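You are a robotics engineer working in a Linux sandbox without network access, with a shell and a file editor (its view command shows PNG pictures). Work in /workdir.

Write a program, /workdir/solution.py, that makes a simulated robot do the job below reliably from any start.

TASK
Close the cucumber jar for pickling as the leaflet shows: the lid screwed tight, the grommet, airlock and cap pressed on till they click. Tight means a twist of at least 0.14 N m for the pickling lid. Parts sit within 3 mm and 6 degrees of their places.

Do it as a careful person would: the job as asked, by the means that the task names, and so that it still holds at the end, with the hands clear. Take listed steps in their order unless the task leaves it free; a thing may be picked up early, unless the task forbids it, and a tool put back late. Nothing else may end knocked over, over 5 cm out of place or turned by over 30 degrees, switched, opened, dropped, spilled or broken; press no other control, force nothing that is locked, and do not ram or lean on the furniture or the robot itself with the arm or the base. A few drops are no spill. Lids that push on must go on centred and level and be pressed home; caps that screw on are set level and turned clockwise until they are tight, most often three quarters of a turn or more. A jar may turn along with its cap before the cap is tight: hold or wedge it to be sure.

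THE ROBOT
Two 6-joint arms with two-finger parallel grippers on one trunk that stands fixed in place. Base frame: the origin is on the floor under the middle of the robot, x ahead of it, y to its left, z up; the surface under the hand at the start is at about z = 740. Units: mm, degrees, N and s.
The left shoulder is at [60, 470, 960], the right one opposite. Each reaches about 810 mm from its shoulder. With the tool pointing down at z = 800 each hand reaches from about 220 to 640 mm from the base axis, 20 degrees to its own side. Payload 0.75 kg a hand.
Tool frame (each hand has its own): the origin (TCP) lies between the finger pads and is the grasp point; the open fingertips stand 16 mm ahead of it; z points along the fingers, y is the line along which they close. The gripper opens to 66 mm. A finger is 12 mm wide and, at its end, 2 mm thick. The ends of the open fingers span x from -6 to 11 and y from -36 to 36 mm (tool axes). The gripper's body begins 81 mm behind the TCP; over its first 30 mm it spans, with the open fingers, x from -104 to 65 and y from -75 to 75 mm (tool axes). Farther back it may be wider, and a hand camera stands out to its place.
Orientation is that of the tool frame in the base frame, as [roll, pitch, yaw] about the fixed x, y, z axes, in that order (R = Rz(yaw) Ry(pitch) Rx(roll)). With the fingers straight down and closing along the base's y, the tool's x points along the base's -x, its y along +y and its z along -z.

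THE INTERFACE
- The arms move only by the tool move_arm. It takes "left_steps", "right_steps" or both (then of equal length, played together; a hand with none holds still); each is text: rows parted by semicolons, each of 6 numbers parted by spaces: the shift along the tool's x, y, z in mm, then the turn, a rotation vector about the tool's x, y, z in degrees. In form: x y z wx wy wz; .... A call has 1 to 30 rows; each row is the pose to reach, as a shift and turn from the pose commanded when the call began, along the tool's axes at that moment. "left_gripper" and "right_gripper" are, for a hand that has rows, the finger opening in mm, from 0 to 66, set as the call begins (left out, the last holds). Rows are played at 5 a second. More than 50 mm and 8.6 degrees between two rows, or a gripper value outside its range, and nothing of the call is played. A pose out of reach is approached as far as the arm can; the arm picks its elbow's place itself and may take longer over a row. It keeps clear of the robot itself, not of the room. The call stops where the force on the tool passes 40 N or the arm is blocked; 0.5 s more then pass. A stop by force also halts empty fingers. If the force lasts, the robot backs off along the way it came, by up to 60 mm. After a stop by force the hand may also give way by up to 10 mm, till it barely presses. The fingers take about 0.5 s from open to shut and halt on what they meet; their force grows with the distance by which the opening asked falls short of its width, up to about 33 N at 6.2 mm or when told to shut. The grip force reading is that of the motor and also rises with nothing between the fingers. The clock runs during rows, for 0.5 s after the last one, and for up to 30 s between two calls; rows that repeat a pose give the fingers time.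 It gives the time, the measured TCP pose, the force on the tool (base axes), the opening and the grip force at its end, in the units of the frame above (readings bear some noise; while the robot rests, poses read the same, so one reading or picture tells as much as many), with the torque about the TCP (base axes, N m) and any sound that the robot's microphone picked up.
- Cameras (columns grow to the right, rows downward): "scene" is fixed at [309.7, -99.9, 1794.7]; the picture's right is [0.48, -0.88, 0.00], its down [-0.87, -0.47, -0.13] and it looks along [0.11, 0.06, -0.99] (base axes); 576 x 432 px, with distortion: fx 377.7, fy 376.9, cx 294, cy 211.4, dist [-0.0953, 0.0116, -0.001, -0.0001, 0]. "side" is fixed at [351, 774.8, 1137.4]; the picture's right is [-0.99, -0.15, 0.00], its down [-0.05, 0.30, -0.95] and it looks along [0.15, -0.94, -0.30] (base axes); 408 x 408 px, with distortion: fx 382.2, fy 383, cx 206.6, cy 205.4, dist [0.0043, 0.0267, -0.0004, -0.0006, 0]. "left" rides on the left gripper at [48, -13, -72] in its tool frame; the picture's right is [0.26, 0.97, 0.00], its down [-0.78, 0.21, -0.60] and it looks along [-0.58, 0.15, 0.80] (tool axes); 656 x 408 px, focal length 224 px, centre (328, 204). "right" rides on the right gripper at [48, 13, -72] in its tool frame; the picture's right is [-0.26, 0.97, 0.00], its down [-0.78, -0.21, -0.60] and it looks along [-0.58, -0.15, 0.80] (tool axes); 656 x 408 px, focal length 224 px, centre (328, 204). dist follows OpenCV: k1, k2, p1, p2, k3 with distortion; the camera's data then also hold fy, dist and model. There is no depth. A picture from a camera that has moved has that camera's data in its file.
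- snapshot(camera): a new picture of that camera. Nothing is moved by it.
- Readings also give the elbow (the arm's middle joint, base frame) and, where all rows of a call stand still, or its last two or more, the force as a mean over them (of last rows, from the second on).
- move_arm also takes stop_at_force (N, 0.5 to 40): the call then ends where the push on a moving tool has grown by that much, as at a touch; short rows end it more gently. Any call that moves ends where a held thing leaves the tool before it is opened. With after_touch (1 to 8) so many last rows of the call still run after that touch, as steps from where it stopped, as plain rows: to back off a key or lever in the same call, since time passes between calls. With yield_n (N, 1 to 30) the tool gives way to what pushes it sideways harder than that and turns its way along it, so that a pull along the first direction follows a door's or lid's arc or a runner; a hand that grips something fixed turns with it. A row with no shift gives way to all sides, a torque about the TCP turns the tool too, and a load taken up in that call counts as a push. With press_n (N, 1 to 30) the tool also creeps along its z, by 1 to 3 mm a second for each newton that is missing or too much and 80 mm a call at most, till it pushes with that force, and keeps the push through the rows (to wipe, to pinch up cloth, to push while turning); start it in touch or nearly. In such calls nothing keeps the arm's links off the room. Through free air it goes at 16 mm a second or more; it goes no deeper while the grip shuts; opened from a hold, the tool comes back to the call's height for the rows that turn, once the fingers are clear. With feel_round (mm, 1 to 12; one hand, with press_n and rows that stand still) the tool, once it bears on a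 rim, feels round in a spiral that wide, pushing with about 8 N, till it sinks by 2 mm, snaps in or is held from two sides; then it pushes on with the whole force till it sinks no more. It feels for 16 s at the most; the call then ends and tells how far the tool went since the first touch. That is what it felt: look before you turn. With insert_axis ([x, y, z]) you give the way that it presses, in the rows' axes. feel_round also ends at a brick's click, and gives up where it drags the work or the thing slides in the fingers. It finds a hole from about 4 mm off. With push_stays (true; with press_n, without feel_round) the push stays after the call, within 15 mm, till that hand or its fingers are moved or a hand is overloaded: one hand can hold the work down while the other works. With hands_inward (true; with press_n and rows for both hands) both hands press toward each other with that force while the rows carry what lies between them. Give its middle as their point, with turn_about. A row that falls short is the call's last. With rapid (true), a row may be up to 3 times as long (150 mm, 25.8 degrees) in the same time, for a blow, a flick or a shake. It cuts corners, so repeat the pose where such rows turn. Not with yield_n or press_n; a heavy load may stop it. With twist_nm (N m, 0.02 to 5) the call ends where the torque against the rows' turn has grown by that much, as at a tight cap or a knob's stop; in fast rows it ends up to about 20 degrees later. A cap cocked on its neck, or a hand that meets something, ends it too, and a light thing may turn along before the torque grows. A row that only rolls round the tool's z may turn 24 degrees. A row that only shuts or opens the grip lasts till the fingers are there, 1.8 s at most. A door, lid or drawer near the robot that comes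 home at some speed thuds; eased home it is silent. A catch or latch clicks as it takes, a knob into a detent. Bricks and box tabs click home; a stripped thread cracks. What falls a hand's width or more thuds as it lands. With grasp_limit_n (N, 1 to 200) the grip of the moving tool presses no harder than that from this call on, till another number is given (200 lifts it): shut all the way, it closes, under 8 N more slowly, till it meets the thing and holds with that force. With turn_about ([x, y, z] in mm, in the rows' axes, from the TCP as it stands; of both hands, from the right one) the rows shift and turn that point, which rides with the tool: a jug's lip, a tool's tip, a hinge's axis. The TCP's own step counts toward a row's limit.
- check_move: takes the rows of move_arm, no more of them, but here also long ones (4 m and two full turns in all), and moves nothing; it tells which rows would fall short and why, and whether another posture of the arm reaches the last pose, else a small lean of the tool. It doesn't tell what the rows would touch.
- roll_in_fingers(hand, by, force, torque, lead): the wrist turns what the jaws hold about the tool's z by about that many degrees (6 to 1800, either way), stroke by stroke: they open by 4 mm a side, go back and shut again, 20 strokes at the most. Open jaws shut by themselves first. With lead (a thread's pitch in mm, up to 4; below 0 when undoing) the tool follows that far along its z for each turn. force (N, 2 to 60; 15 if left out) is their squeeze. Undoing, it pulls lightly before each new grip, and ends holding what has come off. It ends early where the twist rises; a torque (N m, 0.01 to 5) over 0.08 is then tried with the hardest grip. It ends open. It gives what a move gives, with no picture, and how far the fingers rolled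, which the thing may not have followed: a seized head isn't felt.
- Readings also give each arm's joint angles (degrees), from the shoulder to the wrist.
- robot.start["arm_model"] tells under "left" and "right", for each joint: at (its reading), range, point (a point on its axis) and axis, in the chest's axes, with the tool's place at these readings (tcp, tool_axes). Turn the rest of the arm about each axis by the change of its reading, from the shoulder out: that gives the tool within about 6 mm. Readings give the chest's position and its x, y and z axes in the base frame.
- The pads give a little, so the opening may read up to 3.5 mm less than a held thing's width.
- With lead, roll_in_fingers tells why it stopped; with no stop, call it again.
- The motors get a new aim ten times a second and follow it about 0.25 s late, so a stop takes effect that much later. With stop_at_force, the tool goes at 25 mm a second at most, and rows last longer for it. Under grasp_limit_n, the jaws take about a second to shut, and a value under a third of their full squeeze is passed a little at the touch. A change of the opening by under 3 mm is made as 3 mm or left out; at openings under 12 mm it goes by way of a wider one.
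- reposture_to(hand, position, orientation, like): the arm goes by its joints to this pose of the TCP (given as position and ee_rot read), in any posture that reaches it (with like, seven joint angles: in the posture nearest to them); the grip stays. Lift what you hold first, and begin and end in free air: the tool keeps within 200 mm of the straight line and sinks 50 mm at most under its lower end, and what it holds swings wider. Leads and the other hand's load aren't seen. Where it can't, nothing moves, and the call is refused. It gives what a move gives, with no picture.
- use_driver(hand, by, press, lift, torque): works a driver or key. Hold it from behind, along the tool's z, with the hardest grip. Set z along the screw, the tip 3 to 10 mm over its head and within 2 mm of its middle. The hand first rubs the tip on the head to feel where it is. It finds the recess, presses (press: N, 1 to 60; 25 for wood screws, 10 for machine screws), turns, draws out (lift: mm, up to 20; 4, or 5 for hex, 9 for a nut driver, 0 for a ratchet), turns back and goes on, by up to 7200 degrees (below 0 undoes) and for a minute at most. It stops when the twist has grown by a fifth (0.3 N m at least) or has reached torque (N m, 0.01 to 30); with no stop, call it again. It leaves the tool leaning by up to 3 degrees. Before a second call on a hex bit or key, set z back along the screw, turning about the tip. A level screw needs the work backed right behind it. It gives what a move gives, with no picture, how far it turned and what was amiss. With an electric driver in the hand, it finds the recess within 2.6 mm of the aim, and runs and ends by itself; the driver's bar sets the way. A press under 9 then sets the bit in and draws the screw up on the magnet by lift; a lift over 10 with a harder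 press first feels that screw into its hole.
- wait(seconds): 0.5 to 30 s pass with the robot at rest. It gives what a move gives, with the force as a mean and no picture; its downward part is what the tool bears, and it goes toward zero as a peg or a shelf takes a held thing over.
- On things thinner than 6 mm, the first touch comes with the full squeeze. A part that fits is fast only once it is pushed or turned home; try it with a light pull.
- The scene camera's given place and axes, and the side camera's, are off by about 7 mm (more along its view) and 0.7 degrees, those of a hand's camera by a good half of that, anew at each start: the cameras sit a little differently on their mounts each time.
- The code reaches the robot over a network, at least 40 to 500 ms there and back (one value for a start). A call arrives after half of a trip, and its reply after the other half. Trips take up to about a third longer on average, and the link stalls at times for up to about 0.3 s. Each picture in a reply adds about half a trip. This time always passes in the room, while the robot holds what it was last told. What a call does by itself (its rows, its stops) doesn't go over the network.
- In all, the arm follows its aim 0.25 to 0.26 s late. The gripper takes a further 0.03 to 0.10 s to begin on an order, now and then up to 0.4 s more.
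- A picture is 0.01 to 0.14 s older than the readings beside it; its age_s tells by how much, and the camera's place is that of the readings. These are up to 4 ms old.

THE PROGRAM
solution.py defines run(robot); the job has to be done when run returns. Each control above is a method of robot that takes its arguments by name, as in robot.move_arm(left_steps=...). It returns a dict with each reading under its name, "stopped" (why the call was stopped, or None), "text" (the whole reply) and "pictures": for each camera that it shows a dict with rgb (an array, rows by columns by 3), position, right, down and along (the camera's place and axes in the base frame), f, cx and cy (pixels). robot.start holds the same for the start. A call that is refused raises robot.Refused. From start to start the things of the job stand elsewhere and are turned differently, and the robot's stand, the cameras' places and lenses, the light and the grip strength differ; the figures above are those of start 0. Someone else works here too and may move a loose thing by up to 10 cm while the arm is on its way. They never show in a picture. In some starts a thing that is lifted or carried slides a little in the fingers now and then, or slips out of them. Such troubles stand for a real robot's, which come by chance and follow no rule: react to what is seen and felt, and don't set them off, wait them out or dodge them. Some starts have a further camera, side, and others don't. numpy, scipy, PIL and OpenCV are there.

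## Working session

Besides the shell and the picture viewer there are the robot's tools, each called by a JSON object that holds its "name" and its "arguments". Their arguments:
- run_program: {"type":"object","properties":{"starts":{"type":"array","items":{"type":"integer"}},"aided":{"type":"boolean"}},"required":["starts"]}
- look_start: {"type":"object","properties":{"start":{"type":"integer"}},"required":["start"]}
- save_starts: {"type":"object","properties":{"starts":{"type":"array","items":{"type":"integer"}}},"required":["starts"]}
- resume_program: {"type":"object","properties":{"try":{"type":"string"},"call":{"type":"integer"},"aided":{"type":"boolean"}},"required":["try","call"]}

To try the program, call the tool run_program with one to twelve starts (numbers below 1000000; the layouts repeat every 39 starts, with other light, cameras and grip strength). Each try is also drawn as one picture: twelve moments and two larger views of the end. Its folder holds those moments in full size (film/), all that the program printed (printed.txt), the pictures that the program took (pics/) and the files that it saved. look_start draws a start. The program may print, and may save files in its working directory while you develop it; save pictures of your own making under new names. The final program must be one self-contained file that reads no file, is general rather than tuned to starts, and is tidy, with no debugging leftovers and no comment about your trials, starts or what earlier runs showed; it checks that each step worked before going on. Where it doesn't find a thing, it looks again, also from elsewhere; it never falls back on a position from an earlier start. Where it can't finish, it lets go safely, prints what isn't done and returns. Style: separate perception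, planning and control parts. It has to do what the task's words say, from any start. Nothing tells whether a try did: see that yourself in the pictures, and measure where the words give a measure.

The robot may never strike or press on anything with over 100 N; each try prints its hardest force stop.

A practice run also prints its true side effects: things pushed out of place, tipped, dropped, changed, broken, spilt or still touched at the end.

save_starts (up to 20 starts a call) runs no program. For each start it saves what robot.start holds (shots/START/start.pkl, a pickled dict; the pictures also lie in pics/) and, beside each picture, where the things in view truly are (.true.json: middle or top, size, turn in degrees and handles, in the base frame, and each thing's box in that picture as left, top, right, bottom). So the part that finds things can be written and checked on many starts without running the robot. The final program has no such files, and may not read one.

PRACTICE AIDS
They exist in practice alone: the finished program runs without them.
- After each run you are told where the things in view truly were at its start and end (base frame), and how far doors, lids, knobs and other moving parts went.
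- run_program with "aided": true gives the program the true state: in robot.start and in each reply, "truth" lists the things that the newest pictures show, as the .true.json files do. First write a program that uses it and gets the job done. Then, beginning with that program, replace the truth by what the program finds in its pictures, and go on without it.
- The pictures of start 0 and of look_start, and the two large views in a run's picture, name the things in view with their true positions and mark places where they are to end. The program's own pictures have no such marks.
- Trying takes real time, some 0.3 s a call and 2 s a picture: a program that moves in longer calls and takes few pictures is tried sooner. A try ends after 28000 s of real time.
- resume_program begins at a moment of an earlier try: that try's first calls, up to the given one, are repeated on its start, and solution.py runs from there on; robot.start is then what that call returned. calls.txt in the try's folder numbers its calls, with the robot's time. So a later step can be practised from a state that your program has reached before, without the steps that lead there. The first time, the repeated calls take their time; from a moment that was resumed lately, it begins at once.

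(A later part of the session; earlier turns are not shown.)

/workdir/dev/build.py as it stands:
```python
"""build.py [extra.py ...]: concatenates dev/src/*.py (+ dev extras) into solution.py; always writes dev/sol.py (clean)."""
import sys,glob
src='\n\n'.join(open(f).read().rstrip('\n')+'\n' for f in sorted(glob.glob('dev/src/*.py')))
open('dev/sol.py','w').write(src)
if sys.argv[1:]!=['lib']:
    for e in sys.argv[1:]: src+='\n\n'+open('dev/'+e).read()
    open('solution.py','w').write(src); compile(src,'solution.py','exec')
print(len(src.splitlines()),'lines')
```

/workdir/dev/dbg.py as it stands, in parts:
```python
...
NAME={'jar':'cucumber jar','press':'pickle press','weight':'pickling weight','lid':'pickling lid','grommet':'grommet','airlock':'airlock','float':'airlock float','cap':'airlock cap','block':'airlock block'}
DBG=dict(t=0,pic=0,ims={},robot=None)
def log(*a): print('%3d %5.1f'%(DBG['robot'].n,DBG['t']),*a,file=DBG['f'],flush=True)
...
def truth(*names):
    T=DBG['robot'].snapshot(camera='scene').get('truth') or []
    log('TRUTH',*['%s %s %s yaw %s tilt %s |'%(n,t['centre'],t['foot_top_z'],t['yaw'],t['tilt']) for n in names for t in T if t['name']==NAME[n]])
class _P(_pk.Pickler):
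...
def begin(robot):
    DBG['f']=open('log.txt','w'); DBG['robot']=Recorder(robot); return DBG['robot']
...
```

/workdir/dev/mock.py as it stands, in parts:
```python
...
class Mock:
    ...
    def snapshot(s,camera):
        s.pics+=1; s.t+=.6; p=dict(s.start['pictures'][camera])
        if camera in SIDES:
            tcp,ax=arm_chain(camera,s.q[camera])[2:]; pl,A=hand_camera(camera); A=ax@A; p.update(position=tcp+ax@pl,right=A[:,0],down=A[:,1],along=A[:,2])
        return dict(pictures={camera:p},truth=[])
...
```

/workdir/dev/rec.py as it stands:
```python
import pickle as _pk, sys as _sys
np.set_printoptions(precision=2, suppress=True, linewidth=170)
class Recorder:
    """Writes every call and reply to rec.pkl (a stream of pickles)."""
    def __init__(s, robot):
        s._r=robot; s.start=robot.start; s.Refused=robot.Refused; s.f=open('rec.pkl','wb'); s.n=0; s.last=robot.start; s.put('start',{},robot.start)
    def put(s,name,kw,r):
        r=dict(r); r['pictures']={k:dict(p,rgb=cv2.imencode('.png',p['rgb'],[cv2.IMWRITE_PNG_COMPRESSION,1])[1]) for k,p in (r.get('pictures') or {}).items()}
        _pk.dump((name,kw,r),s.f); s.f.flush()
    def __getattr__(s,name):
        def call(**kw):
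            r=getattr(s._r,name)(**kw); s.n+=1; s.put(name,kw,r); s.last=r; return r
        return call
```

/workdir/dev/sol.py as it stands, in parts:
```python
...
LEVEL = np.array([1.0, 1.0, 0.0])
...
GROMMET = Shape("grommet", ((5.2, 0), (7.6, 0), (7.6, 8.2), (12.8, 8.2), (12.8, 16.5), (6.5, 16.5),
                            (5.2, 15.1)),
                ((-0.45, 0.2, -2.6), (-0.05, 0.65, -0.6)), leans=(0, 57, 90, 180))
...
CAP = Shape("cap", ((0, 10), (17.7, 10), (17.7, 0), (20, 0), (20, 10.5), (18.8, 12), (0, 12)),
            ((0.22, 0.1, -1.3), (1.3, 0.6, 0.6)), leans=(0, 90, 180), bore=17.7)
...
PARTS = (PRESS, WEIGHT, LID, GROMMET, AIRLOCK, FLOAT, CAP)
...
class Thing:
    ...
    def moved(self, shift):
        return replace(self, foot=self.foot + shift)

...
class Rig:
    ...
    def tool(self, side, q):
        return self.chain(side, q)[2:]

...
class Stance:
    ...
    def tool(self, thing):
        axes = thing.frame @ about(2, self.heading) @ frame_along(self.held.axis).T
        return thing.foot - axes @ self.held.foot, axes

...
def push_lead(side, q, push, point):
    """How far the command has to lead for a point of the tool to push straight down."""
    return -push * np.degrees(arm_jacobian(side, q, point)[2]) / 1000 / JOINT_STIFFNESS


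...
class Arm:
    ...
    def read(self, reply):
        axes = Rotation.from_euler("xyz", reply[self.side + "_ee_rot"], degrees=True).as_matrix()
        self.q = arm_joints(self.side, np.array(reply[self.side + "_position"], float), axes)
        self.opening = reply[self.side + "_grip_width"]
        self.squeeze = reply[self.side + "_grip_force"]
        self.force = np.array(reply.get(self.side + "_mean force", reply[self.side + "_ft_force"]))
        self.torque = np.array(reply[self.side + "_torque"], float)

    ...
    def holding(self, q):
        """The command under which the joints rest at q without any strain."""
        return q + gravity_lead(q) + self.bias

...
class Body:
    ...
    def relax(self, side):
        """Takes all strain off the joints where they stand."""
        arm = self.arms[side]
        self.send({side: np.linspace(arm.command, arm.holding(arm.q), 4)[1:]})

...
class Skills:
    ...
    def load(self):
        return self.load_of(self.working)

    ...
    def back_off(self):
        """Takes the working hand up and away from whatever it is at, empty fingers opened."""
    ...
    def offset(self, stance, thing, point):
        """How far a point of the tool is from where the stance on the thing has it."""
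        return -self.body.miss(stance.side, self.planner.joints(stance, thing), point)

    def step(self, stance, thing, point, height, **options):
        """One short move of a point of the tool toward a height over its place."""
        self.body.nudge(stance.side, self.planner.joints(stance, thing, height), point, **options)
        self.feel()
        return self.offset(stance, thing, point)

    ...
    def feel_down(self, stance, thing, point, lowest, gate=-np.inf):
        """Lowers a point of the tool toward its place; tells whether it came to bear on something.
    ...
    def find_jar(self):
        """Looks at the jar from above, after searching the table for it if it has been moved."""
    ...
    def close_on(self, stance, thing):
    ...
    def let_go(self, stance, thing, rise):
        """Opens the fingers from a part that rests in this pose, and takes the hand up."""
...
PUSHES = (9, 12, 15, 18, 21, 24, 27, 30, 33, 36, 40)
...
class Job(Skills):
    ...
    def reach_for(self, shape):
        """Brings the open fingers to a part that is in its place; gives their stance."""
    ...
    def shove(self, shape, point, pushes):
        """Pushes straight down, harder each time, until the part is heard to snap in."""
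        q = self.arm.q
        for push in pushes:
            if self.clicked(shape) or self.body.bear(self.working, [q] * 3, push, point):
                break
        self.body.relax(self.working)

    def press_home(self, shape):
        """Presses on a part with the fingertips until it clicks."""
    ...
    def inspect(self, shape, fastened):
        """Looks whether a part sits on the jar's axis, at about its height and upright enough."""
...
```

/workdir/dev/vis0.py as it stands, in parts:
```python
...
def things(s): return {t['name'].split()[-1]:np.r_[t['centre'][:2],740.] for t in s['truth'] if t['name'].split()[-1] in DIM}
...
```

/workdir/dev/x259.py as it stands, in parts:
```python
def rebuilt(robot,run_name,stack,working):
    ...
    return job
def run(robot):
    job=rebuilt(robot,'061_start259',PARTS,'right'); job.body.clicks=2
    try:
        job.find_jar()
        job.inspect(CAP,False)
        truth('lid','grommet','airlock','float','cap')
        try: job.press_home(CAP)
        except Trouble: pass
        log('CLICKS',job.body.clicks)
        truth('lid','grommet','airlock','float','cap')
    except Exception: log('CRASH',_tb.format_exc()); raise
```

```bash
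cd /workdir && cut -c1-150 runs/041_start74/log.txt | tail -32; echo; cut -c1-150 runs/042_start74/log.txt | grep -v "fit p" | sed -n '8,100p' | grep -v "  off "
```

```text
  0   0.0 INSPECT
  1 770.7   mv r 2 p [ 472.9 -103.4 1067.5] F [-1.1 -1.1  0.1] tz -0.01 g 49.8 0.0  
  2 770.7     fit p2 lid 0.88/0.39/1.00 d [-0.3 -0.3 -0.3] 0.0 deg foot [ 462.  -115.7  893.3] 
  2 770.7     fit p2 cap 1.00/1.00/1.00 d [ 0.1  0.3 -0.8] 0.3 deg foot [ 462.1 -115.4  999.7] 
  3 773.1   mv r 2 p [ 472.1 -104.  1048.7] F [4.6 5.3 1.9] tz -0.06 g 52.8 0.0  
  4 774.3   mv r 2 p [ 468.  -107.6 1030.3] F [5.7 4.6 1.6] tz -0.06 g 52.8 0.1  
  5 775.5   mv r 2 p [ 469.1 -106.6 1028.1] F [5.2 4.3 1.4] tz -0.03 g 52.8 0.0  
  5 775.5     off [ 0.7 -0.3  2.4]
  6 776.7   mv r 2 p [ 468.7 -105.9 1026.5] F [3.6 2.9 1.7] tz 0.0 g 52.8 0.0  
  6 776.7     off [0.3 0.4 0.8]
  7 778.9   mv r 4 p [ 468.3 -105.9 1026.5] F [3.5 2.8 1.1] tz -0.03 g 38.9 19.0  
  7 778.9 PULL -2
  8 780.5   mv r 4 p [ 468.4 -106.  1026.9] F [ 0.8  0.3 -1. ] tz 0.03 g 38.9 19.3  
  8 780.5 PULL -4
  9 782.2   mv r 4 p [ 469.  -105.9 1032.9] F [-0.3 -1.2 -2.6] tz 0.02 g 38.9 19.1  
  9 782.2 PULL -6
 10 783.8   mv r 4 p [ 469.7 -105.1 1035.7] F [-0.4 -1.1 -2.7] tz 0.03 g 38.9 18.7  
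 10 783.8 PULL -8
 11 785.4   mv r 4 p [ 470.3 -104.7 1038.6] F [-0.6 -0.8 -3. ] tz 0.0 g 38.9 19.4  
 11 785.4 PULL -10
 12 787.0   mv r 4 p [ 470.3 -104.9 1041.6] F [ 2.1  1.6 -0.3] tz 0.01 g 38.9 19.7  
 12 787.0 PULL -12
 13 788.6   mv r 4 p [ 469.5 -104.4 1044.6] F [ 1.   1.5 -2.1] tz 0.01 g 38.9 18.9  
 13 788.6 PULL -15
 14 790.2   mv r 4 p [ 470.3 -103.7 1051.4] F [-0.9  0.  -2.8] tz 0.0 g 38.9 19.1  
 14 790.2 PULL -18
 15 791.8   mv r 4 p [ 470.8 -104.  1054.8] F [ 1.4  0.2 -2.5] tz 0.03 g 38.9 19.4  
 15 791.8 PULL -22
 16 793.4   mv r 4 p [ 470.5 -103.4 1064.3] F [ 4.2  3.1 -0.6] tz 0.01 g 38.9 19.2  
 16 793.4 PULL -26
 17 795.0   mv r 4 p [ 470.9 -103.4 1068.4] F [ 1.2 -0.4 -2. ] tz -0.02 g 38.9 18.6  

  6 778.3   mv r 4 p [ 467.2 -107.4 1025.3] F [1.6 1.4 0.3] tz 0.04 g 39.3 9.5  
  7 779.5   mv r 2 p [ 468.  -106.6 1027.2] F [4.5 4.2 0.6] tz 0.0 g 39.3 10.1  
  8 780.6   mv r 2 p [ 467.8 -106.9 1028.1] F [5.6 5.3 2.1] tz -0.04 g 39.3 9.8  
  9 781.9   mv r 2 p [ 467.2 -107.2 1026.4] F [5.1 5.3 0.9] tz -0.03 g 39.3 9.2  
 10 783.1   mv r 2 p [ 466.9 -107.4 1026.4] F [5.1 3.8 0.6] tz 0.03 g 39.3 8.7  
 11 784.3   mv r 2 p [ 467.  -107.4 1026.3] F [5.2 3.7 3.6] tz -0.03 g 39.3 9.4  
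 12 785.5   mv r 2 p [ 466.9 -107.5 1026.3] F [3.9 5.4 3.6] tz -0.05 g 39.3 9.0  
 13 786.7   mv r 2 p [ 466.8 -107.5 1026.3] F [4.6 3.  2.8] tz -0.05 g 39.3 9.0  
 14 787.9   mv r 2 p [ 466.8 -107.5 1026.3] F [3.9 3.6 4.5] tz 0.02 g 39.3 9.3  
 15 789.1   mv r 2 p [ 466.9 -107.6 1026.3] F [4.1 4.3 5.7] tz 0.02 g 39.3 9.2  
 16 790.5   mv r 3 p [ 467.1 -107.4 1026.6] F [2.1 2.9 1.1] tz 0.01 g 39.3 9.4  
 17 791.9   mv r 2 p [ 466.8 -107.2 1026.5] F [1.3 1.2 0.3] tz 0.01 g 52.1 0.1  
 18 793.4   mv r 3 p [ 468.  -106.8 1054. ] F [-6.  -3.5 -2.8] tz -0.02 g 52.1 0.0  
 18 793.4 PRESS_HOME
 19 795.1   mv r 2 p [ 470.5 -104.6 1064.5] F [-2.4 -1.7 -0.3] tz 0.04 g 34.3 0.0  
 20 796.4   mv r 2 p [ 471.2 -103.1 1044.3] F [6.6 6.3 2.3] tz 0.03 g 13.2 0.0  
 21 798.1   mv r 2 p [ 471.3 -103.1 1044. ] F [5.1 3.1 2.3] tz 0.04 g 6.9 0.0  
 22 799.5   mv r 2 p [ 471.3 -104.7 1038.4] F [ 1.3  0.  -0.8] tz 0.0 g 6.9 0.0  
 23 800.7   mv r 2 p [ 472.1 -104.1 1038.7] F [4.2 4.2 2.1] tz -0.05 g 6.9 0.1  
 24 801.9   mv r 2 p [ 470.5 -102.6 1038.9] F [2.5 1.1 0.5] tz -0.05 g 6.9 0.0  
 25 803.1   mv r 2 p [ 470.8 -103.6 1039. ] F [1.3 1.7 1. ] tz 0.02 g 6.9 0.0  
 26 804.4   mv r 2 p [ 471.5 -103.  1038.9] F [3.1 4.  1.8] tz -0.01 g 6.9 0.1  
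 27 805.5   mv r 2 p [ 471.5 -102.8 1034.8] F [5.4 4.8 3.4] tz 0.0 g 6.9 0.1  
 28 806.8   mv r 2 p [ 471.8 -103.2 1034.7] F [5.  4.8 5. ] tz 0.0 g 6.9 0.0  
 29 808.0   mv r 2 p [ 471.5 -103.6 1035. ] F [4.4 4.5 5.9] tz 0.03 g 6.9 0.1  
 30 809.2   mv r 2 p [ 470.9 -104.4 1034.6] F [-0.7  0.   5.5] tz -0.03 g 6.9 0.0  
 31 810.4   mv r 2 p [ 471.4 -103.8 1034.7] F [2.9 2.  8.8] tz 0.0 g 6.9 0.1  
 32 812.1   mv r 4 p [ 471.2 -103.8 1034.5] F [ 1.5  1.2 13. ] tz 0.01 g 6.9 0.0  
 33 813.7   mv r 4 p [ 471.  -104.7 1034.2] F [ 2.7  2.4 15.7] tz 0.04 g 6.9 0.1  
 34 815.3   mv r 4 p [ 471.  -103.8 1033.1] F [-1.1 -2.1 15.1] tz 0.02 g 6.9 0.0  
 35 816.9   mv r 4 p [ 471.5 -103.3 1033. ] F [ 2.   1.4 21.7] tz 0.05 g 6.9 0.0  
 36 818.6   mv r 4 p [ 471.5 -103.5 1032.9] F [-1.1 -0.4 22.6] tz 0.01 g 6.9 0.1  
 37 820.2   mv r 4 p [ 471.7 -103.5 1032.8] F [ 2.8  2.5 28.7] tz -0.04 g 6.9 0.0  
 38 821.8   mv r 4 p [ 471.7 -103.5 1032.7] F [ 1.5  1.  30.7] tz 0.0 g 6.9 0.0  
 39 823.5   mv r 4 p [ 471.6 -103.5 1032.7] F [ 3.3  2.5 33.3] tz -0.01 g 6.9 0.1  
 40 825.4   mv r 4 p [ 471.1 -103.3 1033.8] F [-1.7 -1.7  1.8] tz -0.05 g 6.9 0.1  {'stopped': 'stopped in row 4 (right hand): the force on the tool p
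 41 826.8   mv r 3 p [ 471.1 -103.2 1034. ] F [-1.7 -1.6  0.6] tz -0.02 g 6.9 0.0  
 42 828.1   mv r 3 p [ 471.7 -104.7 1066.5] F [-5.3 -5.5 -2.8] tz 0.05 g 6.9 0.0  
 42 828.1 UNSEAT
 43 830.0   mv r 2 p [ 470.9 -105.  1048. ] F [5.1 6.4 3.3] tz 0.01 g 51.8 0.2  
 44 831.2   mv r 2 p [ 469.  -104.9 1031.3] F [5.4 5.6 2.1] tz 0.01 g 51.8 0.0  
 45 832.4   mv r 2 p [ 469.3 -107.  1027.7] F [4.7 4.6 1.5] tz 0.06 g 51.8 0.2  
 46 833.6   mv r 2 p [ 467.9 -107.1 1024. ] F [4.4 3.9 1.5] tz -0.03 g 51.8 0.0  
 47 834.8   mv r 2 p [ 467.2 -106.3 1024.1] F [ 1.3  1.4 -1.5] tz -0.03 g 51.8 0.2  
 48 836.0   mv r 2 p [ 469.5 -106.2 1027.1] F [5.2 5.2 1.7] tz 0.03 g 51.8 0.1  
 49 837.1   mv r 2 p [ 469.  -106.2 1027.1] F [4.1 4.3 1.3] tz -0.04 g 51.8 0.2  
 50 839.7   mv r 4 p [ 467.8 -106.6 1026.7] F [3.1 2.5 0.5] tz -0.04 g 39.3 7.9  
 51 840.9   mv r 2 p [ 467.8 -106.7 1026.9] F [1.3 1.7 0.2] tz -0.02 g 39.3 8.2  
 52 842.2   mv r 2 p [ 468.4 -106.3 1030. ] F [5.3 4.8 2. ] tz -0.01 g 39.3 8.2  
 53 843.4   mv r 2 p [ 467.9 -106.3 1028.9] F [4.4 5.4 1.7] tz -0.06 g 39.3 8.2  
 54 844.6   mv r 2 p [ 467.8 -106.4 1027.8] F [4.6 3.8 0.7] tz 0.0 g 39.3 8.0  
 55 845.9   mv r 2 p [ 467.4 -106.8 1027.8] F [3.  4.6 2.9] tz 0.03 g 39.3 8.1  
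 56 847.1   mv r 2 p [ 467.2 -107.3 1027.6] F [2.  0.6 1.1] tz 0.05 g 39.3 8.2  
 57 848.5   mv r 3 p [ 467.5 -107.2 1027.8] F [1.4 1.2 0. ] tz -0.01 g 39.3 8.4  
 58 849.7   mv r 2 p [ 466.9 -107.3 1027.7] F [ 0.6  0.3 -0.2] tz -0.02 g 52.1 0.1  
 59 851.1   mv r 3 p [ 468.9 -107.6 1055.3] F [-4.3 -5.  -3.3] tz 0.06 g 52.1 0.1  
 59 851.1 PRESS_HOME
 60 852.6   mv r 2 p [ 470.4 -105.6 1064. ] F [-5.5 -5.4 -3.4] tz 0.02 g 37.3 0.2  
 61 853.8   mv r 2 p [ 471.6 -103.8 1044.5] F [5.7 4.3 2.4] tz 0.0 g 19.1 0.1  
 62 855.5   mv r 2 p [ 470.4 -105.  1041. ] F [ 0.6  0.7 -0.4] tz -0.03 g 5.0 0.1  
 63 856.7   mv r 2 p [ 472.2 -102.5 1041.5] F [5.6 4.7 2.6] tz 0.01 g 5.0 0.0  
```

```bash
cd /workdir && python3 - <<'EOF'
import pickle
f=open('runs/040_start74/rec.pkl','rb'); n=0
while True:
    try: name,kw,r=pickle.load(f)
    except EOFError: break
    if r.get('heard'): print(n,name,r.get('time_s'),r['heard'])
    n+=1
EOF
python3 - <<'EOF'
import re
s=open('/workdir/dev/x259.py').read()
s=s[:s.index('def run(robot):')]
open('/workdir/dev/x259.py','w').write(s)
open('/workdir/dev/x259a.py','w').write('''def run(robot):
    r=begin(robot); log('START',{k:v for k,v in robot.start.items() if k in('heard','left_ft_force','left_position','time_s')})
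    for i in range(3):
        x=r.wait(seconds=1.0); log(x.get('heard'),x['left_position'],x['left_ft_force'])
''')
EOF
python3 dev/build.py rec.py dbg.py x259.py x259a.py
```

```text
259 move_arm 437.2 snap
331 move_arm 608.4 snap
431 move_arm 756.3 snap, pop
2552 lines
```

{"name": "resume_program", "arguments": {"try": "061_start259", "call": 405, "aided": true}}

```text
start 259: the program ran to its end; ended at 651 s after 3 calls; force stops 0; side effects: pk cap is still touched; picture: runs/063_start259/film.png
truly, at the start (base frame, mm): cucumber jar middle [512.0, 60.0, 822.0], turned 7.0 degrees; pickle press middle [383.0, 204.0, 759.0], turned -58.0 degrees; pickling weight middle [384.0, 22.0, 757.0], turned -177.0 degrees; airlock float middle [484.0, -139.0, 761.0], turned -131.0 degrees; pickling lid middle [550.0, 290.0, 758.0], turned -102.0 degrees; grommet middle [541.0, -46.0, 748.0], turned -152.0 degrees; airlock middle [598.0, -336.0, 757.0], turned -75.0 degrees; airlock cap middle [451.0, -312.0, 746.0], turned 32.0 degrees; airlock block middle [550.0, -200.0, 754.0], turned -90.0 degrees
truly, at the end (base frame, mm): cucumber jar middle [514.0, 60.0, 822.0], turned 3.0 degrees; pickle press middle [514.0, 61.0, 881.0], turned -60.0 degrees; pickling weight middle [513.0, 61.0, 883.0], turned -174.0 degrees; airlock float middle [513.0, 58.0, 971.0], turned -27.0 degrees; pickling lid middle [514.0, 60.0, 909.0], turned 148.0 degrees; grommet middle [514.0, 60.0, 928.0], turned -108.0 degrees; airlock middle [514.0, 60.0, 962.0], turned -126.0 degrees; airlock cap middle [514.0, 60.0, 1006.0], turned -89.0 degrees; pickling leaflet middle [841.0, 40.0, 873.0], turned -98.0 degrees; airlock block middle [550.0, -200.0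, 754.0], turned -90.0 degrees
```

```bash
cd /workdir && cat runs/063_start259/log.txt
```

```text
  0   0.0 START {'time_s': 645.7, 'left_position': [520.2, 67.0, 1022.6], 'left_ft_force': [-2.0, 1.5, 15.6]}
  1   0.0 None [520.2, 67.0, 1022.6] [-1.3, 2.3, 14.5]
  2   0.0 None [520.1, 67.0, 1022.6] [-1.4, 1.0, 15.4]
  3   0.0 None [520.1, 67.0, 1022.6] [-1.8, 1.0, 15.0]
```

{"name": "resume_program", "arguments": {"try": "061_start259", "call": 404, "aided": true}}

```text
start 259: the program ran to its end; ended at 649 s after 3 calls; force stops 0; side effects: pk cap is still touched; picture: runs/064_start259/film.png
truly, at the start (base frame, mm): cucumber jar middle [512.0, 60.0, 822.0], turned 7.0 degrees; pickle press middle [383.0, 204.0, 759.0], turned -58.0 degrees; pickling weight middle [384.0, 22.0, 757.0], turned -177.0 degrees; airlock float middle [484.0, -139.0, 761.0], turned -131.0 degrees; pickling lid middle [550.0, 290.0, 758.0], turned -102.0 degrees; grommet middle [541.0, -46.0, 748.0], turned -152.0 degrees; airlock middle [598.0, -336.0, 757.0], turned -75.0 degrees; airlock cap middle [451.0, -312.0, 746.0], turned 32.0 degrees; airlock block middle [550.0, -200.0, 754.0], turned -90.0 degrees
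truly, at the end (base frame, mm): cucumber jar middle [514.0, 60.0, 822.0], turned 3.0 degrees; pickle press middle [514.0, 61.0, 881.0], turned -60.0 degrees; pickling weight middle [513.0, 61.0, 883.0], turned -174.0 degrees; airlock float middle [513.0, 58.0, 971.0], turned -27.0 degrees; pickling lid middle [514.0, 60.0, 909.0], turned 148.0 degrees; grommet middle [514.0, 60.0, 928.0], turned -108.0 degrees; airlock middle [514.0, 59.0, 962.0], turned -126.0 degrees; airlock cap middle [514.0, 59.0, 1006.0], turned -89.0 degrees; pickling leaflet middle [841.0, 40.0, 873.0], turned -98.0 degrees; airlock block middle [550.0, -200.0, 754.0], turned -90.0 degrees
```

```bash
cd /workdir && cat runs/064_start259/log.txt
```

```text
  0   0.0 START {'time_s': 644.2, 'left_position': [520.4, 66.7, 1022.8], 'left_ft_force': [-4.1, 3.2, 12.1], 'heard': 'snap, pop'}
  1   0.0 None [520.5, 66.6, 1022.8] [-2.8, 3.0, 11.8]
  2   0.0 None [520.5, 66.6, 1022.8] [-3.7, 3.1, 11.8]
  3   0.0 None [520.6, 66.5, 1022.8] [-2.8, 2.2, 12.5]
```

```bash
cd /workdir && cat > dev/x259b.py <<'EOF'
def raw(*names):
    T=DBG['robot'].snapshot(camera='scene').get('truth') or []
    log('TRUTH',*['%s %s %s t%s |'%(n,t['centre'],t['foot_top_z'],t['tilt']) for n in names for t in T if t['name']==NAME[n]])
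def ready(robot):
    job=rebuilt(robot,'061_start259',PARTS,'left'); job.body.clicks=2
    a=job.arm; a.command=a.holding(a.q)+push_lead('left',a.q,9,(0,0,16))
    job.back_off()
    job.find_jar(); job.inspect(CAP,False)
    return job
def run(robot):
    job=ready(robot); w=job.world
    try:
        raw('grommet','airlock','float','cap')
        thing=w.things[CAP]
        s=job.reach_for(CAP); s=replace(s,grip=replace(s.grip,force=20)); job.close_on(s,thing)
        thing=thing.moved(job.offset(s,thing,s.pinch)); side=job.working
        for h in (2,4,6,9,12,15): job.step(s,thing,s.pinch,h,height_weight=1.5)
        raw('grommet','airlock','float','cap')
        job.feel_down(s,thing,s.pinch,-3.0,8.0)
        raw('grommet','airlock','float','cap')
        job.shove(CAP,s.pinch,PUSHES[:7])
        raw('grommet','airlock','float','cap')
        log('CLICKS',job.body.clicks)
    except Exception: log('CRASH',_tb.format_exc())
EOF
python3 dev/build.py rec.py dbg.py x259.py x259b.py
```

```text
2572 lines
```

{"name": "resume_program", "arguments": {"try": "061_start259", "call": 404, "aided": true}}

```text
start 259: the program ran to its end; ended at 705 s after 42 calls; force stops 0; side effects: pk airlock is still touched; pk cap is still touched; picture: runs/065_start259/film.png
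truly, at the start (base frame, mm): cucumber jar middle [512.0, 60.0, 822.0], turned 7.0 degrees; pickle press middle [383.0, 204.0, 759.0], turned -58.0 degrees; pickling weight middle [384.0, 22.0, 757.0], turned -177.0 degrees; airlock float middle [484.0, -139.0, 761.0], turned -131.0 degrees; pickling lid middle [550.0, 290.0, 758.0], turned -102.0 degrees; grommet middle [541.0, -46.0, 748.0], turned -152.0 degrees; airlock middle [598.0, -336.0, 757.0], turned -75.0 degrees; airlock cap middle [451.0, -312.0, 746.0], turned 32.0 degrees; airlock block middle [550.0, -200.0, 754.0], turned -90.0 degrees
truly, at the end (base frame, mm): cucumber jar middle [514.0, 60.0, 822.0], turned 3.0 degrees; pickle press middle [514.0, 61.0, 881.0], turned -60.0 degrees; pickling weight middle [513.0, 61.0, 883.0], turned -174.0 degrees; airlock float middle [492.0, 74.0, 971.0], turned -11.0 degrees; pickling lid middle [514.0, 60.0, 909.0], turned 148.0 degrees; grommet middle [512.0, 61.0, 934.0], turned -98.0 degrees; airlock middle [499.0, 72.0, 964.0], turned -115.0 degrees; airlock cap middle [482.0, 85.0, 1003.0], turned -79.0 degrees; airlock block middle [550.0, -200.0, 754.0], turned -90.0 degrees; pickling leaflet middle [841.0, 40.0, 873.0], turned -98.0 degrees
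```

```bash
cd /workdir && grep -v "fit p" runs/065_start259/log.txt | cut -c1-260
```

```text
  0   0.0 START heard snap, pop | time_s: 644.2 / left_position: [520.4, 66.7, 1022.8] / left_ee_rot: [173.5, 25.6, 134.8] / left_ft_force: [-4.1, 3.2, 12.1] / left_mean force: [-3.41, 3.29, 11.51] / left_torque: [0.0, -0.01, 0.01] / left_grip_width: 6.3 / lef
  0   0.0 BACK_OFF
  1 655.5   mv l 3 p [ 521.4   66.1 1022.7] F [ 1.1 -1.7  6.6] tz 0.01 g 6.3 0.1  
  2 657.1   mv l 4 p [ 500.1   86.6 1062.1] F [ 2.6 -1.9 -0.8] tz -0.01 g 6.3 0.2  
  2 657.1 FIND_JAR
  3 658.5   mv l 3 p [ 488.2   76.7 1069.5] F [-2.5  2.1 -1.4] tz 0.03 g 65.7 0.0  
  4 658.5 SWEEP
  5 661.8   mv l 9 p [ 262.2  199.3 1055.6] F [ 1.  -0.9 -0.5] tz -0.02 g 65.7 0.1  
  7 664.4   mv l 6 p [ 428.8  189.1 1055.7] F [-5.9  3.1 -2. ] tz 0.09 g 65.7 0.1  
  9 667.5   mv l 7 p [ 487.4   75.8 1082.6] F [ 2.6 -1.6  1.7] tz 0.02 g 65.7 0.0  
 10 667.5 INSPECT
 11 669.5   mv l 2 p [ 487.1   77.4 1077.1] F [ 1.6 -1.6  1.8] tz -0.04 g 49.5 0.1  
 13 669.5 TRUTH grommet [514.0, 60.0, 928.0] [919.0, 936.0] t0 | airlock [514.0, 60.0, 962.0] [916.0, 1008.0] t0 | float [513.0, 58.0, 971.0] [950.0, 992.0] t0 | cap [514.0, 60.0, 1006.0] [1000.0, 1013.0] t0 |
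 14 672.1   mv l 3 p [ 515.2   69.6 1040.4] F [-2.8  3.6 -1. ] tz -0.03 g 52.5 0.1  
 15 673.2   mv l 2 p [ 518.   66. 1022.] F [ 4.8 -3.8  1.9] tz -0.04 g 52.5 0.1  
 16 674.5   mv l 3 p [ 517.9   67.1 1013.4] F [ 2.7 -2.3 -0.4] tz -0.02 g 52.5 0.0  
 16 674.5     off [ 0.4 -0.   0.2]
 17 676.7   mv l 4 p [ 517.2   67.7 1012.6] F [ 1.6 -1.9  1.2] tz 0.03 g 39.3 19.7  
 18 677.9   mv l 2 p [ 517.2   67.7 1012.6] F [ 1.4 -1.  -0.2] tz -0.01 g 39.3 19.6  
 18 677.9     off [0. 0. 0.]
 19 679.0   mv l 2 p [ 517.3   67.9 1015. ] F [ 4.4 -4.3  1.2] tz 0.0 g 39.3 19.4  
 19 679.0     off [0.2 0.2 2.4]
 20 680.1   mv l 2 p [ 517.3   68.  1015.1] F [ 3.4 -3.4 -0.4] tz 0.03 g 39.3 19.3  
 20 680.1     off [0.2 0.3 2.5]
 21 681.3   mv l 2 p [ 517.3   68.  1017.4] F [ 1.6  0.  -2. ] tz -0.08 g 39.3 19.6  
 21 681.3     off [0.2 0.3 4.8]
 22 682.4   mv l 2 p [ 516.3   67.8 1024.5] F [ 1.7 -1.6 -1.6] tz 0.01 g 39.3 19.8  
 22 682.4     off [-0.7 -0.1 12. ]
 23 683.6   mv l 2 p [ 516.8   68.  1028.7] F [ 2.4 -1.9 -0.6] tz 0.01 g 39.3 19.0  
 23 683.6     off [-0.1  0.  16.2]
 24 683.6 TRUTH grommet [515.0, 59.0, 945.0] [936.0, 953.0] t1 | airlock [515.0, 60.0, 979.0] [933.0, 1026.0] t1 | float [514.0, 58.0, 988.0] [967.0, 1010.0] t1 | cap [514.0, 60.0, 1023.0] [1017.0, 1030.0] t1 |
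 25 685.1   mv l 2 p [ 517.8   67.7 1029.9] F [ 7.  -5.5  1.2] tz -0.02 g 39.3 19.5  
 25 685.1     off [ 1.1 -0.3 17.5]
 26 686.3   mv l 2 p [ 516.8   68.7 1024.6] F [ 5.4 -5.3  1.5] tz -0.04 g 39.3 20.1  
 26 686.3     off [-0.   0.7 12.1]
 27 687.4   mv l 2 p [ 516.5   68.3 1023.2] F [ 4.6 -4.3  1.4] tz 0.03 g 39.3 19.1  
 27 687.4     off [-0.3  0.3 10.7]
 28 688.6   mv l 2 p [ 517.1   68.3 1022. ] F [ 4.6 -3.8  1.1] tz 0.0 g 39.3 19.6  
 28 688.6     off [0.3 0.3 9.6]
 29 689.7   mv l 2 p [ 517.7   67.4 1019.4] F [ 3.7 -4.4  3.4] tz 0.06 g 39.3 19.7  
 29 689.7     off [ 1.  -0.7  7. ]
 30 690.9   mv l 2 p [ 517.4   67.5 1019.4] F [ 3.  -2.8  3.5] tz 0.03 g 39.3 19.4  
 30 690.9     off [ 0.7 -0.6  7. ]
 31 692.0   mv l 2 p [ 516.9   68.  1019.3] F [ 3.6 -2.3  4.2] tz -0.02 g 39.3 19.2  
 31 692.0     off [ 0.1 -0.1  6.9]
 32 693.1   mv l 2 p [ 516.4   68.8 1019.2] F [-0.7  0.7  4. ] tz 0.0 g 39.3 19.6  
 32 693.1     off [-0.3  0.7  6.8]
 33 694.2   mv l 2 p [ 516.9   68.  1019.5] F [ 3.3 -3.   7.8] tz 0.02 g 39.3 20.1  
 33 694.2     off [ 0.2 -0.2  7.1]
 34 694.2 TRUTH grommet [516.0, 59.0, 936.0] [927.0, 944.0] t2 | airlock [516.0, 59.0, 970.0] [924.0, 1017.0] t2 | float [514.0, 57.0, 979.0] [958.0, 1000.0] t2 | cap [514.0, 60.0, 1014.0] [1007.0, 1021.0] t2 |
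 35 696.1   mv l 4 p [ 518.3   66.6 1019.3] F [-2.8  2.5 11.8] tz -0.02 g 39.6 20.0  
 36 697.7   mv l 4 p [ 518.4   66.4 1019.3] F [-2.6  2.7 15.7] tz -0.02 g 39.6 19.5  
 37 699.2   mv l 4 p [ 518.5   66.7 1018.3] F [ 0.4  0.3 18.2] tz 0.01 g 39.6 20.4  
 38 700.8   mv l 4 p [ 518.4   67.  1017. ] F [-0.3  0.6 19.1] tz 0.04 g 39.6 19.6  
 39 702.5   mv l 4 p [ 517.9   67.1 1008.8] F [-0.1  0.8 17.8] tz -0.07 g 40.3 20.8  
 40 703.7   mv l 4 p [512.4  70.9 970.9] F [ 1.3 -1.8  1.6] tz 0.02 g 30.7 18.3  {'stopped': 'stopped in row 1 (left hand): the held thing left the tool; the commanded pose is now the '}
 41 705.0   mv l 3 p [512.4  70.9 970.9] F [ 1.4 -1.2  1.3] tz 0.01 g 30.7 18.3  
 42 705.0 TRUTH grommet [512.0, 61.0, 934.0] [918.0, 950.0] t29 | airlock [499.0, 72.0, 964.0] [914.0, 1014.0] t29 | float [492.0, 74.0, 971.0] [945.0, 997.0] t29 | cap [482.0, 85.0, 1003.0] [984.0, 1022.0] t29 |
 42 705.0 CLICKS 2
```

```bash
cd /workdir && python3 - <<'EOF'
s=open('/workdir/dev/x259b.py').read()
s=s[:s.index('def run(robot):')]+'''
def true_of(n):
    for _ in range(2):
        T=DBG['robot'].snapshot(camera='scene' if _==0 else 'left').get('truth') or []
        for t in T:
            if t['name']==NAME[n]: return np.array([*t['centre'][:2],t['foot_top_z'][0]])
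'''
open('/workdir/dev/x259b.py','w').write(s)
open('/workdir/dev/x259c.py','w').write('''def run(robot):
    job=ready(robot); w=job.world
    try:
        thing=w.things[CAP]
        s=job.reach_for(CAP); s=replace(s,grip=replace(s.grip,force=20)); job.close_on(s,thing)
        thing=thing.moved(job.offset(s,thing,s.pinch)); side=job.working
        low=(w.things[GROMMET].foot-job.tool()[0])@job.tool()[1]
        for h in (3,6,9,12,15,20,25): job.step(s,thing,low,h,height_weight=1.5)
        for k in range(5):
            for h in (14,12,11): job.step(s,thing,low,h,height_weight=1.5)
            g=true_of('grommet'); e=(g-[514,60,919])*LEVEL-job.offset(s,thing,low)*LEVEL; log('GROM',g,e)
            thing=thing.moved(-e)
            job.feel_down(s,thing,low,-3.0,8.0)
            g=true_of('grommet'); log('GROM',g)
            if g[2]<922: break
            job.body.relax(side)
        raw('grommet','airlock','float','cap')
        if g[2]<922:
            job.body.relax(side); job.let_go(s,w.things[CAP],30)
            raw('grommet','airlock','float','cap')
            try: job.press_home(CAP)
            except Trouble: pass
        raw('grommet','airlock','float','cap')
        log('CLICKS',job.body.clicks)
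    except Exception: log('CRASH',_tb.format_exc())
''')
EOF
python3 dev/build.py rec.py dbg.py x259.py x259b.py x259c.py
```

```text
2590 lines
```

{"name": "resume_program", "arguments": {"try": "061_start259", "call": 404, "aided": true}}

```text
start 259: the program ran to its end; ended at 734 s after 67 calls; force stops 1, the hardest at 41 N; side effects: none; picture: runs/066_start259/film.png
truly, at the start (base frame, mm): cucumber jar middle [512.0, 60.0, 822.0], turned 7.0 degrees; pickle press middle [383.0, 204.0, 759.0], turned -58.0 degrees; pickling weight middle [384.0, 22.0, 757.0], turned -177.0 degrees; airlock float middle [484.0, -139.0, 761.0], turned -131.0 degrees; pickling lid middle [550.0, 290.0, 758.0], turned -102.0 degrees; grommet middle [541.0, -46.0, 748.0], turned -152.0 degrees; airlock middle [598.0, -336.0, 757.0], turned -75.0 degrees; airlock cap middle [451.0, -312.0, 746.0], turned 32.0 degrees; airlock block middle [550.0, -200.0, 754.0], turned -90.0 degrees
truly, at the end (base frame, mm): cucumber jar middle [514.0, 60.0, 822.0], turned 3.0 degrees; pickle press middle [514.0, 61.0, 881.0], turned -60.0 degrees; pickling weight middle [513.0, 61.0, 883.0], turned -174.0 degrees; airlock float middle [513.0, 58.0, 971.0], turned -29.0 degrees; pickling lid middle [514.0, 60.0, 909.0], turned 148.0 degrees; grommet middle [514.0, 60.0, 928.0], turned -109.0 degrees; airlock middle [514.0, 60.0, 962.0], turned -128.0 degrees; airlock cap middle [514.0, 60.0, 1006.0], turned -90.0 degrees; pickling leaflet middle [841.0, 40.0, 873.0], turned -98.0 degrees; airlock block middle [550.0, -200.0, 754.0], turned -90.0 degrees
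```

```bash
cd /workdir && grep -v "fit p" runs/066_start259/log.txt | grep -v "  off " | cut -c1-230 | tail -n +14
```

```text
 12 669.4   mv l 2 p [ 517.4   67.1 1018.3] F [ 4.1 -2.6  0.1] tz -0.02 g 39.6 19.7  
 13 670.5   mv l 2 p [ 518.1   67.3 1022.9] F [ 4.  -4.5  0.8] tz -0.02 g 39.6 19.1  
 14 671.7   mv l 2 p [ 515.9   67.3 1025. ] F [ 7.1 -5.5  1. ] tz 0.08 g 39.6 19.7  
 15 672.8   mv l 2 p [ 516.3   69.2 1028. ] F [-1.2  1.9 -2.9] tz -0.02 g 39.6 18.9  
 16 674.1   mv l 2 p [ 516.9   68.3 1033. ] F [ 4.  -3.7  0. ] tz 0.03 g 39.6 19.5  
 17 675.2   mv l 2 p [ 516.1   68.6 1039.5] F [ 5.  -5.4  1.8] tz 0.03 g 39.6 19.6  
 18 676.6   mv l 3 p [ 515.8   68.6 1032.3] F [ 2.6 -2.7 -0.5] tz 0.02 g 39.6 19.1  
 19 677.7   mv l 2 p [ 514.6   68.  1027.7] F [ 3.8 -3.1  2.1] tz 0.05 g 39.6 18.9  
 20 678.8   mv l 2 p [ 515.4   69.7 1023.5] F [ 4.3 -4.1  1.8] tz 0.0 g 39.6 19.2  
 21 678.8 GROM [514.  62. 930.] [0.04 0.48 0.  ]
 22 680.4   mv l 2 p [ 515.1   69.2 1023.6] F [ 0.3 -0.1 -0.4] tz -0.01 g 39.6 19.0  
 23 681.5   mv l 2 p [ 515.1   67.8 1024.2] F [ 2.3 -1.7  0.4] tz 0.02 g 39.6 18.6  
 24 682.6   mv l 2 p [ 515.4   67.6 1019.8] F [ 5.1 -4.4  1.9] tz 0.04 g 39.6 19.0  
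 25 683.8   mv l 2 p [ 515.7   68.1 1020. ] F [ 0.9  0.1 -0.9] tz 0.01 g 39.6 19.1  
 26 684.9   mv l 2 p [ 516.3   67.9 1019.3] F [ 3.9 -3.3  6.8] tz -0.01 g 39.6 19.0  
 27 684.9 GROM [515.  60. 926.]
 28 686.6   mv l 3 p [ 516.2   67.5 1019.3] F [-1.7  2.4 -1.2] tz -0.02 g 39.6 18.8  
 29 688.0   mv l 3 p [ 515.5   68.4 1024.2] F [-2.8  1.5 -2.4] tz 0.0 g 39.6 19.2  
 30 689.2   mv l 2 p [ 515.3   68.5 1024.6] F [-2.2  2.5 -2.4] tz 0.0 g 39.6 19.5  
 31 690.3   mv l 2 p [ 515.4   68.7 1024.7] F [ 0.3 -0.7 -1.4] tz -0.01 g 39.6 20.0  
 32 690.3 GROM [513.  61. 931.] [-1.41  0.71  0.  ]
 33 691.8   mv l 2 p [ 515.7   67.9 1029. ] F [-3.5  2.6 -2.6] tz -0.01 g 39.6 18.7  
 34 692.9   mv l 2 p [ 516.9   66.  1019.5] F [-3.5  2.5  0. ] tz -0.05 g 39.6 18.8  
 35 694.0   mv l 2 p [ 517.7   66.8 1014.5] F [-5.8  4.3 -0.1] tz -0.04 g 39.6 19.3  
 36 695.1   mv l 2 p [ 519.    66.2 1014.6] F [-4.8  5.   0.6] tz -0.08 g 39.6 19.7  
 37 696.3   mv l 2 p [ 519.6   65.4 1014.3] F [-4.   4.8  2.5] tz -0.03 g 39.6 19.1  
 38 697.4   mv l 2 p [ 520.7   64.7 1014.5] F [-3.7  5.2  3.3] tz -0.01 g 39.6 19.2  
 39 698.5   mv l 2 p [ 520.6   64.9 1014.4] F [-2.9  3.3  6.8] tz -0.06 g 39.6 19.5  
 40 698.5 GROM [514.  60. 920.]
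 41 698.5 TRUTH grommet [514.0, 60.0, 929.0] [920.0, 938.0] t2 | airlock [515.0, 59.0, 964.0] [917.0, 1010.0] t2 | float [514.0, 57.0, 973.0] [951.0, 994.0] t2 | cap [516.0, 58.0, 1008.0] [1000.0, 1015.0] t2 |
 42 700.5   mv l 3 p [ 521.2   64.3 1014.6] F [ 0.1  0.4 -0.5] tz -0.01 g 39.6 19.1  
 43 701.9   mv l 2 p [ 521.2   64.2 1014.8] F [-0.8  0.6 -0.8] tz 0.02 g 51.5 0.0  
 44 703.2   mv l 3 p [ 519.9   66.  1042.8] F [-5.9  5.8 -2. ] tz 0.02 g 51.5 0.1  
 45 703.2 TRUTH grommet [514.0, 60.0, 929.0] [920.0, 937.0] t0 | airlock [514.0, 60.0, 964.0] [918.0, 1010.0] t0 | float [513.0, 59.0, 973.0] [952.0, 994.0] t0 | cap [514.0, 60.0, 1008.0] [1002.0, 1014.0] t0 |
 45 703.2 PRESS_HOME
 46 705.0   mv l 2 p [ 520.4   64.5 1052.5] F [-6.1  5.7 -2.5] tz -0.01 g 20.1 0.0  
 47 706.7   mv l 2 p [ 521.    64.4 1038.1] F [ 4.4 -3.4  2.7] tz -0.04 g 6.3 0.1  
 48 708.1   mv l 3 p [ 520.3   64.8 1024.2] F [ 4.2 -2.8  0.2] tz -0.01 g 6.3 0.1  
 49 709.2   mv l 2 p [ 520.8   64.4 1023.9] F [ 5.5 -4.8  4.2] tz -0.01 g 6.3 0.1  
 50 710.3   mv l 2 p [ 520.5   65.1 1024.1] F [-1.3  1.6  2.1] tz -0.04 g 6.3 0.1  
 51 711.5   mv l 2 p [ 520.8   64.9 1024.2] F [ 1.2 -0.1  1.5] tz 0.03 g 6.3 0.1  
 52 712.6   mv l 2 p [ 521.2   64.4 1024. ] F [ 3.3 -2.4  4.5] tz 0.02 g 6.3 0.1  
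 53 713.7   mv l 2 p [ 521.7   63.9 1023.6] F [ 3.7 -3.1  8.2] tz 0.04 g 6.3 0.0  
 54 715.2   mv l 4 p [ 521.8   63.6 1023.5] F [-0.8  1.2 11.7] tz 0.0 g 6.3 0.1  
 55 716.8   mv l 4 p [ 522.7   62.8 1023.2] F [ 2.  -3.  16.3] tz -0.01 g 6.3 0.1  
 56 718.3   mv l 4 p [ 522.4   62.9 1023. ] F [ 1.4 -1.  18.2] tz -0.01 g 6.3 0.1  
 57 719.8   mv l 4 p [ 522.3   62.3 1023. ] F [ 1.4 -0.1 20.7] tz 0.0 g 6.3 0.1  
 58 721.4   mv l 4 p [ 522.5   62.5 1023. ] F [-0.7 -0.2 23.8] tz 0.05 g 6.3 0.0  
 59 722.9   mv l 4 p [ 523.    62.9 1023. ] F [ 1.9 -1.3 26.9] tz 0.0 g 6.3 0.2  
 60 724.4   mv l 4 p [ 522.9   63.3 1023.1] F [-3.5  4.1 27.5] tz -0.06 g 6.3 0.1  
 61 726.0   mv l 4 p [ 523.2   63.  1022.8] F [ 4.1 -2.7 33.8] tz -0.03 g 6.3 0.0  
 62 727.5   mv l 4 p [ 523.1   63.3 1022.9] F [ 1.4 -0.8 38.3] tz 0.02 g 6.3 0.1  
 63 729.0   mv l 4 p [ 522.1   64.3 1023.4] F [-8.6  8.1 35.7] tz -0.07 g 6.3 0.2  
 64 730.4   mv l 4 p [ 522.    62.9 1022.6] F [ 2.2 -2.   4.2] tz 0.02 g 6.3 0.1  {'stopped': 'stopped in row 4 (left hand): the force on the tool passed its limit at 41 N (the readings'}
 65 731.7   mv l 3 p [ 522.    63.  1022.8] F [ 1.7 -1.8  2.2] tz -0.03 g 6.3 0.2  
 66 733.1   mv l 3 p [ 521.8   66.5 1059.7] F [-3.4  2.6 -2.3] tz -0.04 g 6.3 0.0  
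 66 733.1 TROUBLE the cap did not click
 67 733.1 TRUTH grommet [514.0, 60.0, 928.0] [919.0, 936.0] t0 | airlock [514.0, 60.0, 962.0] [916.0, 1008.0] t0 | float [513.0, 58.0, 971.0] [950.0, 992.0] t0 | cap [514.0, 60.0, 1006.0] [1000.0, 1013.0] t0 |
 67 733.1 CLICKS 2
```

```bash
cd /workdir && cat dev/src/15_parts* | sed -n '1,175p'
```

```text
TABLE_Z = 740.0


@dataclass(frozen=True)
class Shape:
    """A round part: its section as (radius, height) corners, and the range of its colour.

    The colour is given against the table's wood, as lowest and highest values of
    log(red / green), log(blue / green) and log(green). Rings are further circles that show
    as edges; of a clear part only they and the flanks do. Haze is how broad its contour looks.
    Leans are the angles from upright at which it can rest on the table, the usual one first.
    Bore is the radius of a hollow in the underside, for parts whose two ends are alike in outline.
    """
    name: str
    profile: tuple
    colour: tuple
    rings: tuple = ()
    clear: bool = False
    haze: float = 0.0
    leans: tuple = (0,)
    bore: float = 0.0

    @property
    def radius(self):
        return max(r for r, _ in self.profile)

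    @property
    def height(self):
        return max(z for _, z in self.profile)


WOOD_COLOUR = ((-0.15, -0.2, -1.0), (0.15, 0.24, 0.5))
WHITE_COLOUR = ((-0.42, 0.26, 0.25), (-0.2, 0.55, 1.2))
JAR = Shape("jar", ((0, 0), (47, 0), (47, 125), (41.5, 148), (41.5, 165), (38, 165),
                    (38, 121), (0, 121)),
            ((-0.55, -0.25, -0.9), (-0.22, 0.24, 0.25)),
            rings=((38, 165), (41.5, 165), (43.5, 126.5)), clear=True)
PRESS = Shape("press", ((0, 0), (36, 0), (36, 3), (6.7, 3), (6.7, 36), (5, 38.5), (0, 38.5)),
              ((-1.4, -0.45, -1.0), (-0.58, 0.22, 0.7)), leans=(0, 131))
WEIGHT = Shape("weight", ((7.3, 0), (34, 0), (34, 13.3), (14.7, 13.3), (14.7, 33.7), (7.3, 33.7)),
               ((-0.9, 0.35, -0.8), (-0.45, 0.7, 0.9)), leans=(0, 133))
LID = Shape("lid", ((8.1, 0), (46.4, 0), (46.4, 17.2), (20.5, 17.2), (20.5, 35.5), (8.1, 35.5)),
            ((-0.42, 0.26, 0.1), (-0.2, 0.55, 1.2)), leans=(0, 180))
GROMMET = Shape("grommet", ((5.2, 0), (7.6, 0), (7.6, 8.2), (12.8, 8.2), (12.8, 16.5), (6.5, 16.5),
                            (5.2, 15.1)),
                ((-0.45, 0.2, -2.6), (-0.05, 0.65, -0.6)), leans=(0, 57, 90, 180))
AIRLOCK = Shape("airlock", ((0, 0), (3.2, 0), (4.2, 2), (4.2, 17.5), (16.5, 30.5), (16.5, 92.3),
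                            (14.5, 92.3), (14.5, 31.5), (0, 31.5)),
                ((-0.42, 0.22, -0.4), (-0.15, 0.52, 0.42)),
                rings=((16.8, 59.6), (16.8, 60.9)), haze=1.0, leans=(90, 180))
FLOAT = Shape("float", ((0, 0), (11.5, 0), (11.5, 39.4), (9.5, 41.6), (0, 41.6)),
              ((-0.4, -1.8, -1.1), (0.1, -0.32, 1.0)), leans=(0, 90, 180), bore=8.5)
CAP = Shape("cap", ((0, 10), (17.7, 10), (17.7, 0), (20, 0), (20, 10.5), (18.8, 12), (0, 12)),
            ((0.22, 0.1, -1.3), (1.3, 0.6, 0.6)), leans=(0, 90, 180), bore=17.7)
BLOCK = Shape("block", ((0, 0), (45, 0), (45, 28), (0, 28)),     # a cylinder round its corners
              ((-0.27, -0.03, 0.3), (-0.08, 0.2, 0.9)))
PARTS = (PRESS, WEIGHT, LID, GROMMET, AIRLOCK, FLOAT, CAP)


@dataclass(frozen=True)
class Thing:
    """A part in a pose: the middle of its underside and the direction of its axis."""
    shape: Shape
    foot: np.ndarray
    axis: np.ndarray = field(default_factory=UP.copy)

    def at(self, height):
        return self.foot + height * self.axis

    @property
    def middle(self):
        return self.at(self.shape.height / 2)

    @property
    def lying(self):
        return abs(self.axis[2]) < 0.95

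    @property
    def frame(self):
        """Axes round its own one that change little when it is turned a little on the table."""
        if self.lying:
            return about(2, bearing(self.axis)) @ about(1, angle_between(self.axis, UP))
        return frame_along(self.axis)

    def moved(self, shift):
        return replace(self, foot=self.foot + shift)

    def carried(self, place, axes):
        """This thing, given in a frame with that place and those axes, in the outer frame."""
        return Thing(self.shape, place + axes @ self.foot, axes @ self.axis)

    def seen_from(self, place, axes):
        return self.carried(-place @ axes, axes.T)

    def points(self, radius, height, angle):
        local = np.stack(np.broadcast_arrays(radius * np.cos(angle), radius * np.sin(angle),
                                             height), axis=-1)
        return self.foot + local @ frame_along(self.axis).T

    def hull(self, count=12):
        """Points round each corner of the section."""
        radius, height = np.array(self.shape.profile, float).T[:, :, None]
        return self.points(radius, height, np.linspace(0, 2 * np.pi, count, endpoint=False))


def resting(shape, xy=(0.0, 0.0), axis=UP):
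    """The part on the table, its middle over xy."""
    thing = Thing(shape, -axis * shape.height / 2, axis)
    return thing.moved(np.r_[xy[0], xy[1], TABLE_Z - thing.hull(72)[..., 2].min()])


def table_poses(shape, leans, xy=(0.0, 0.0), count=24):
    """The part on the table at each of these leans, in so many headings."""
    return [resting(shape, xy, about(2, heading) @ about(1, lean)[:, 2]) for lean in leans
            for heading in np.arange(count if lean % 180 else 1) * 360 / count]
```

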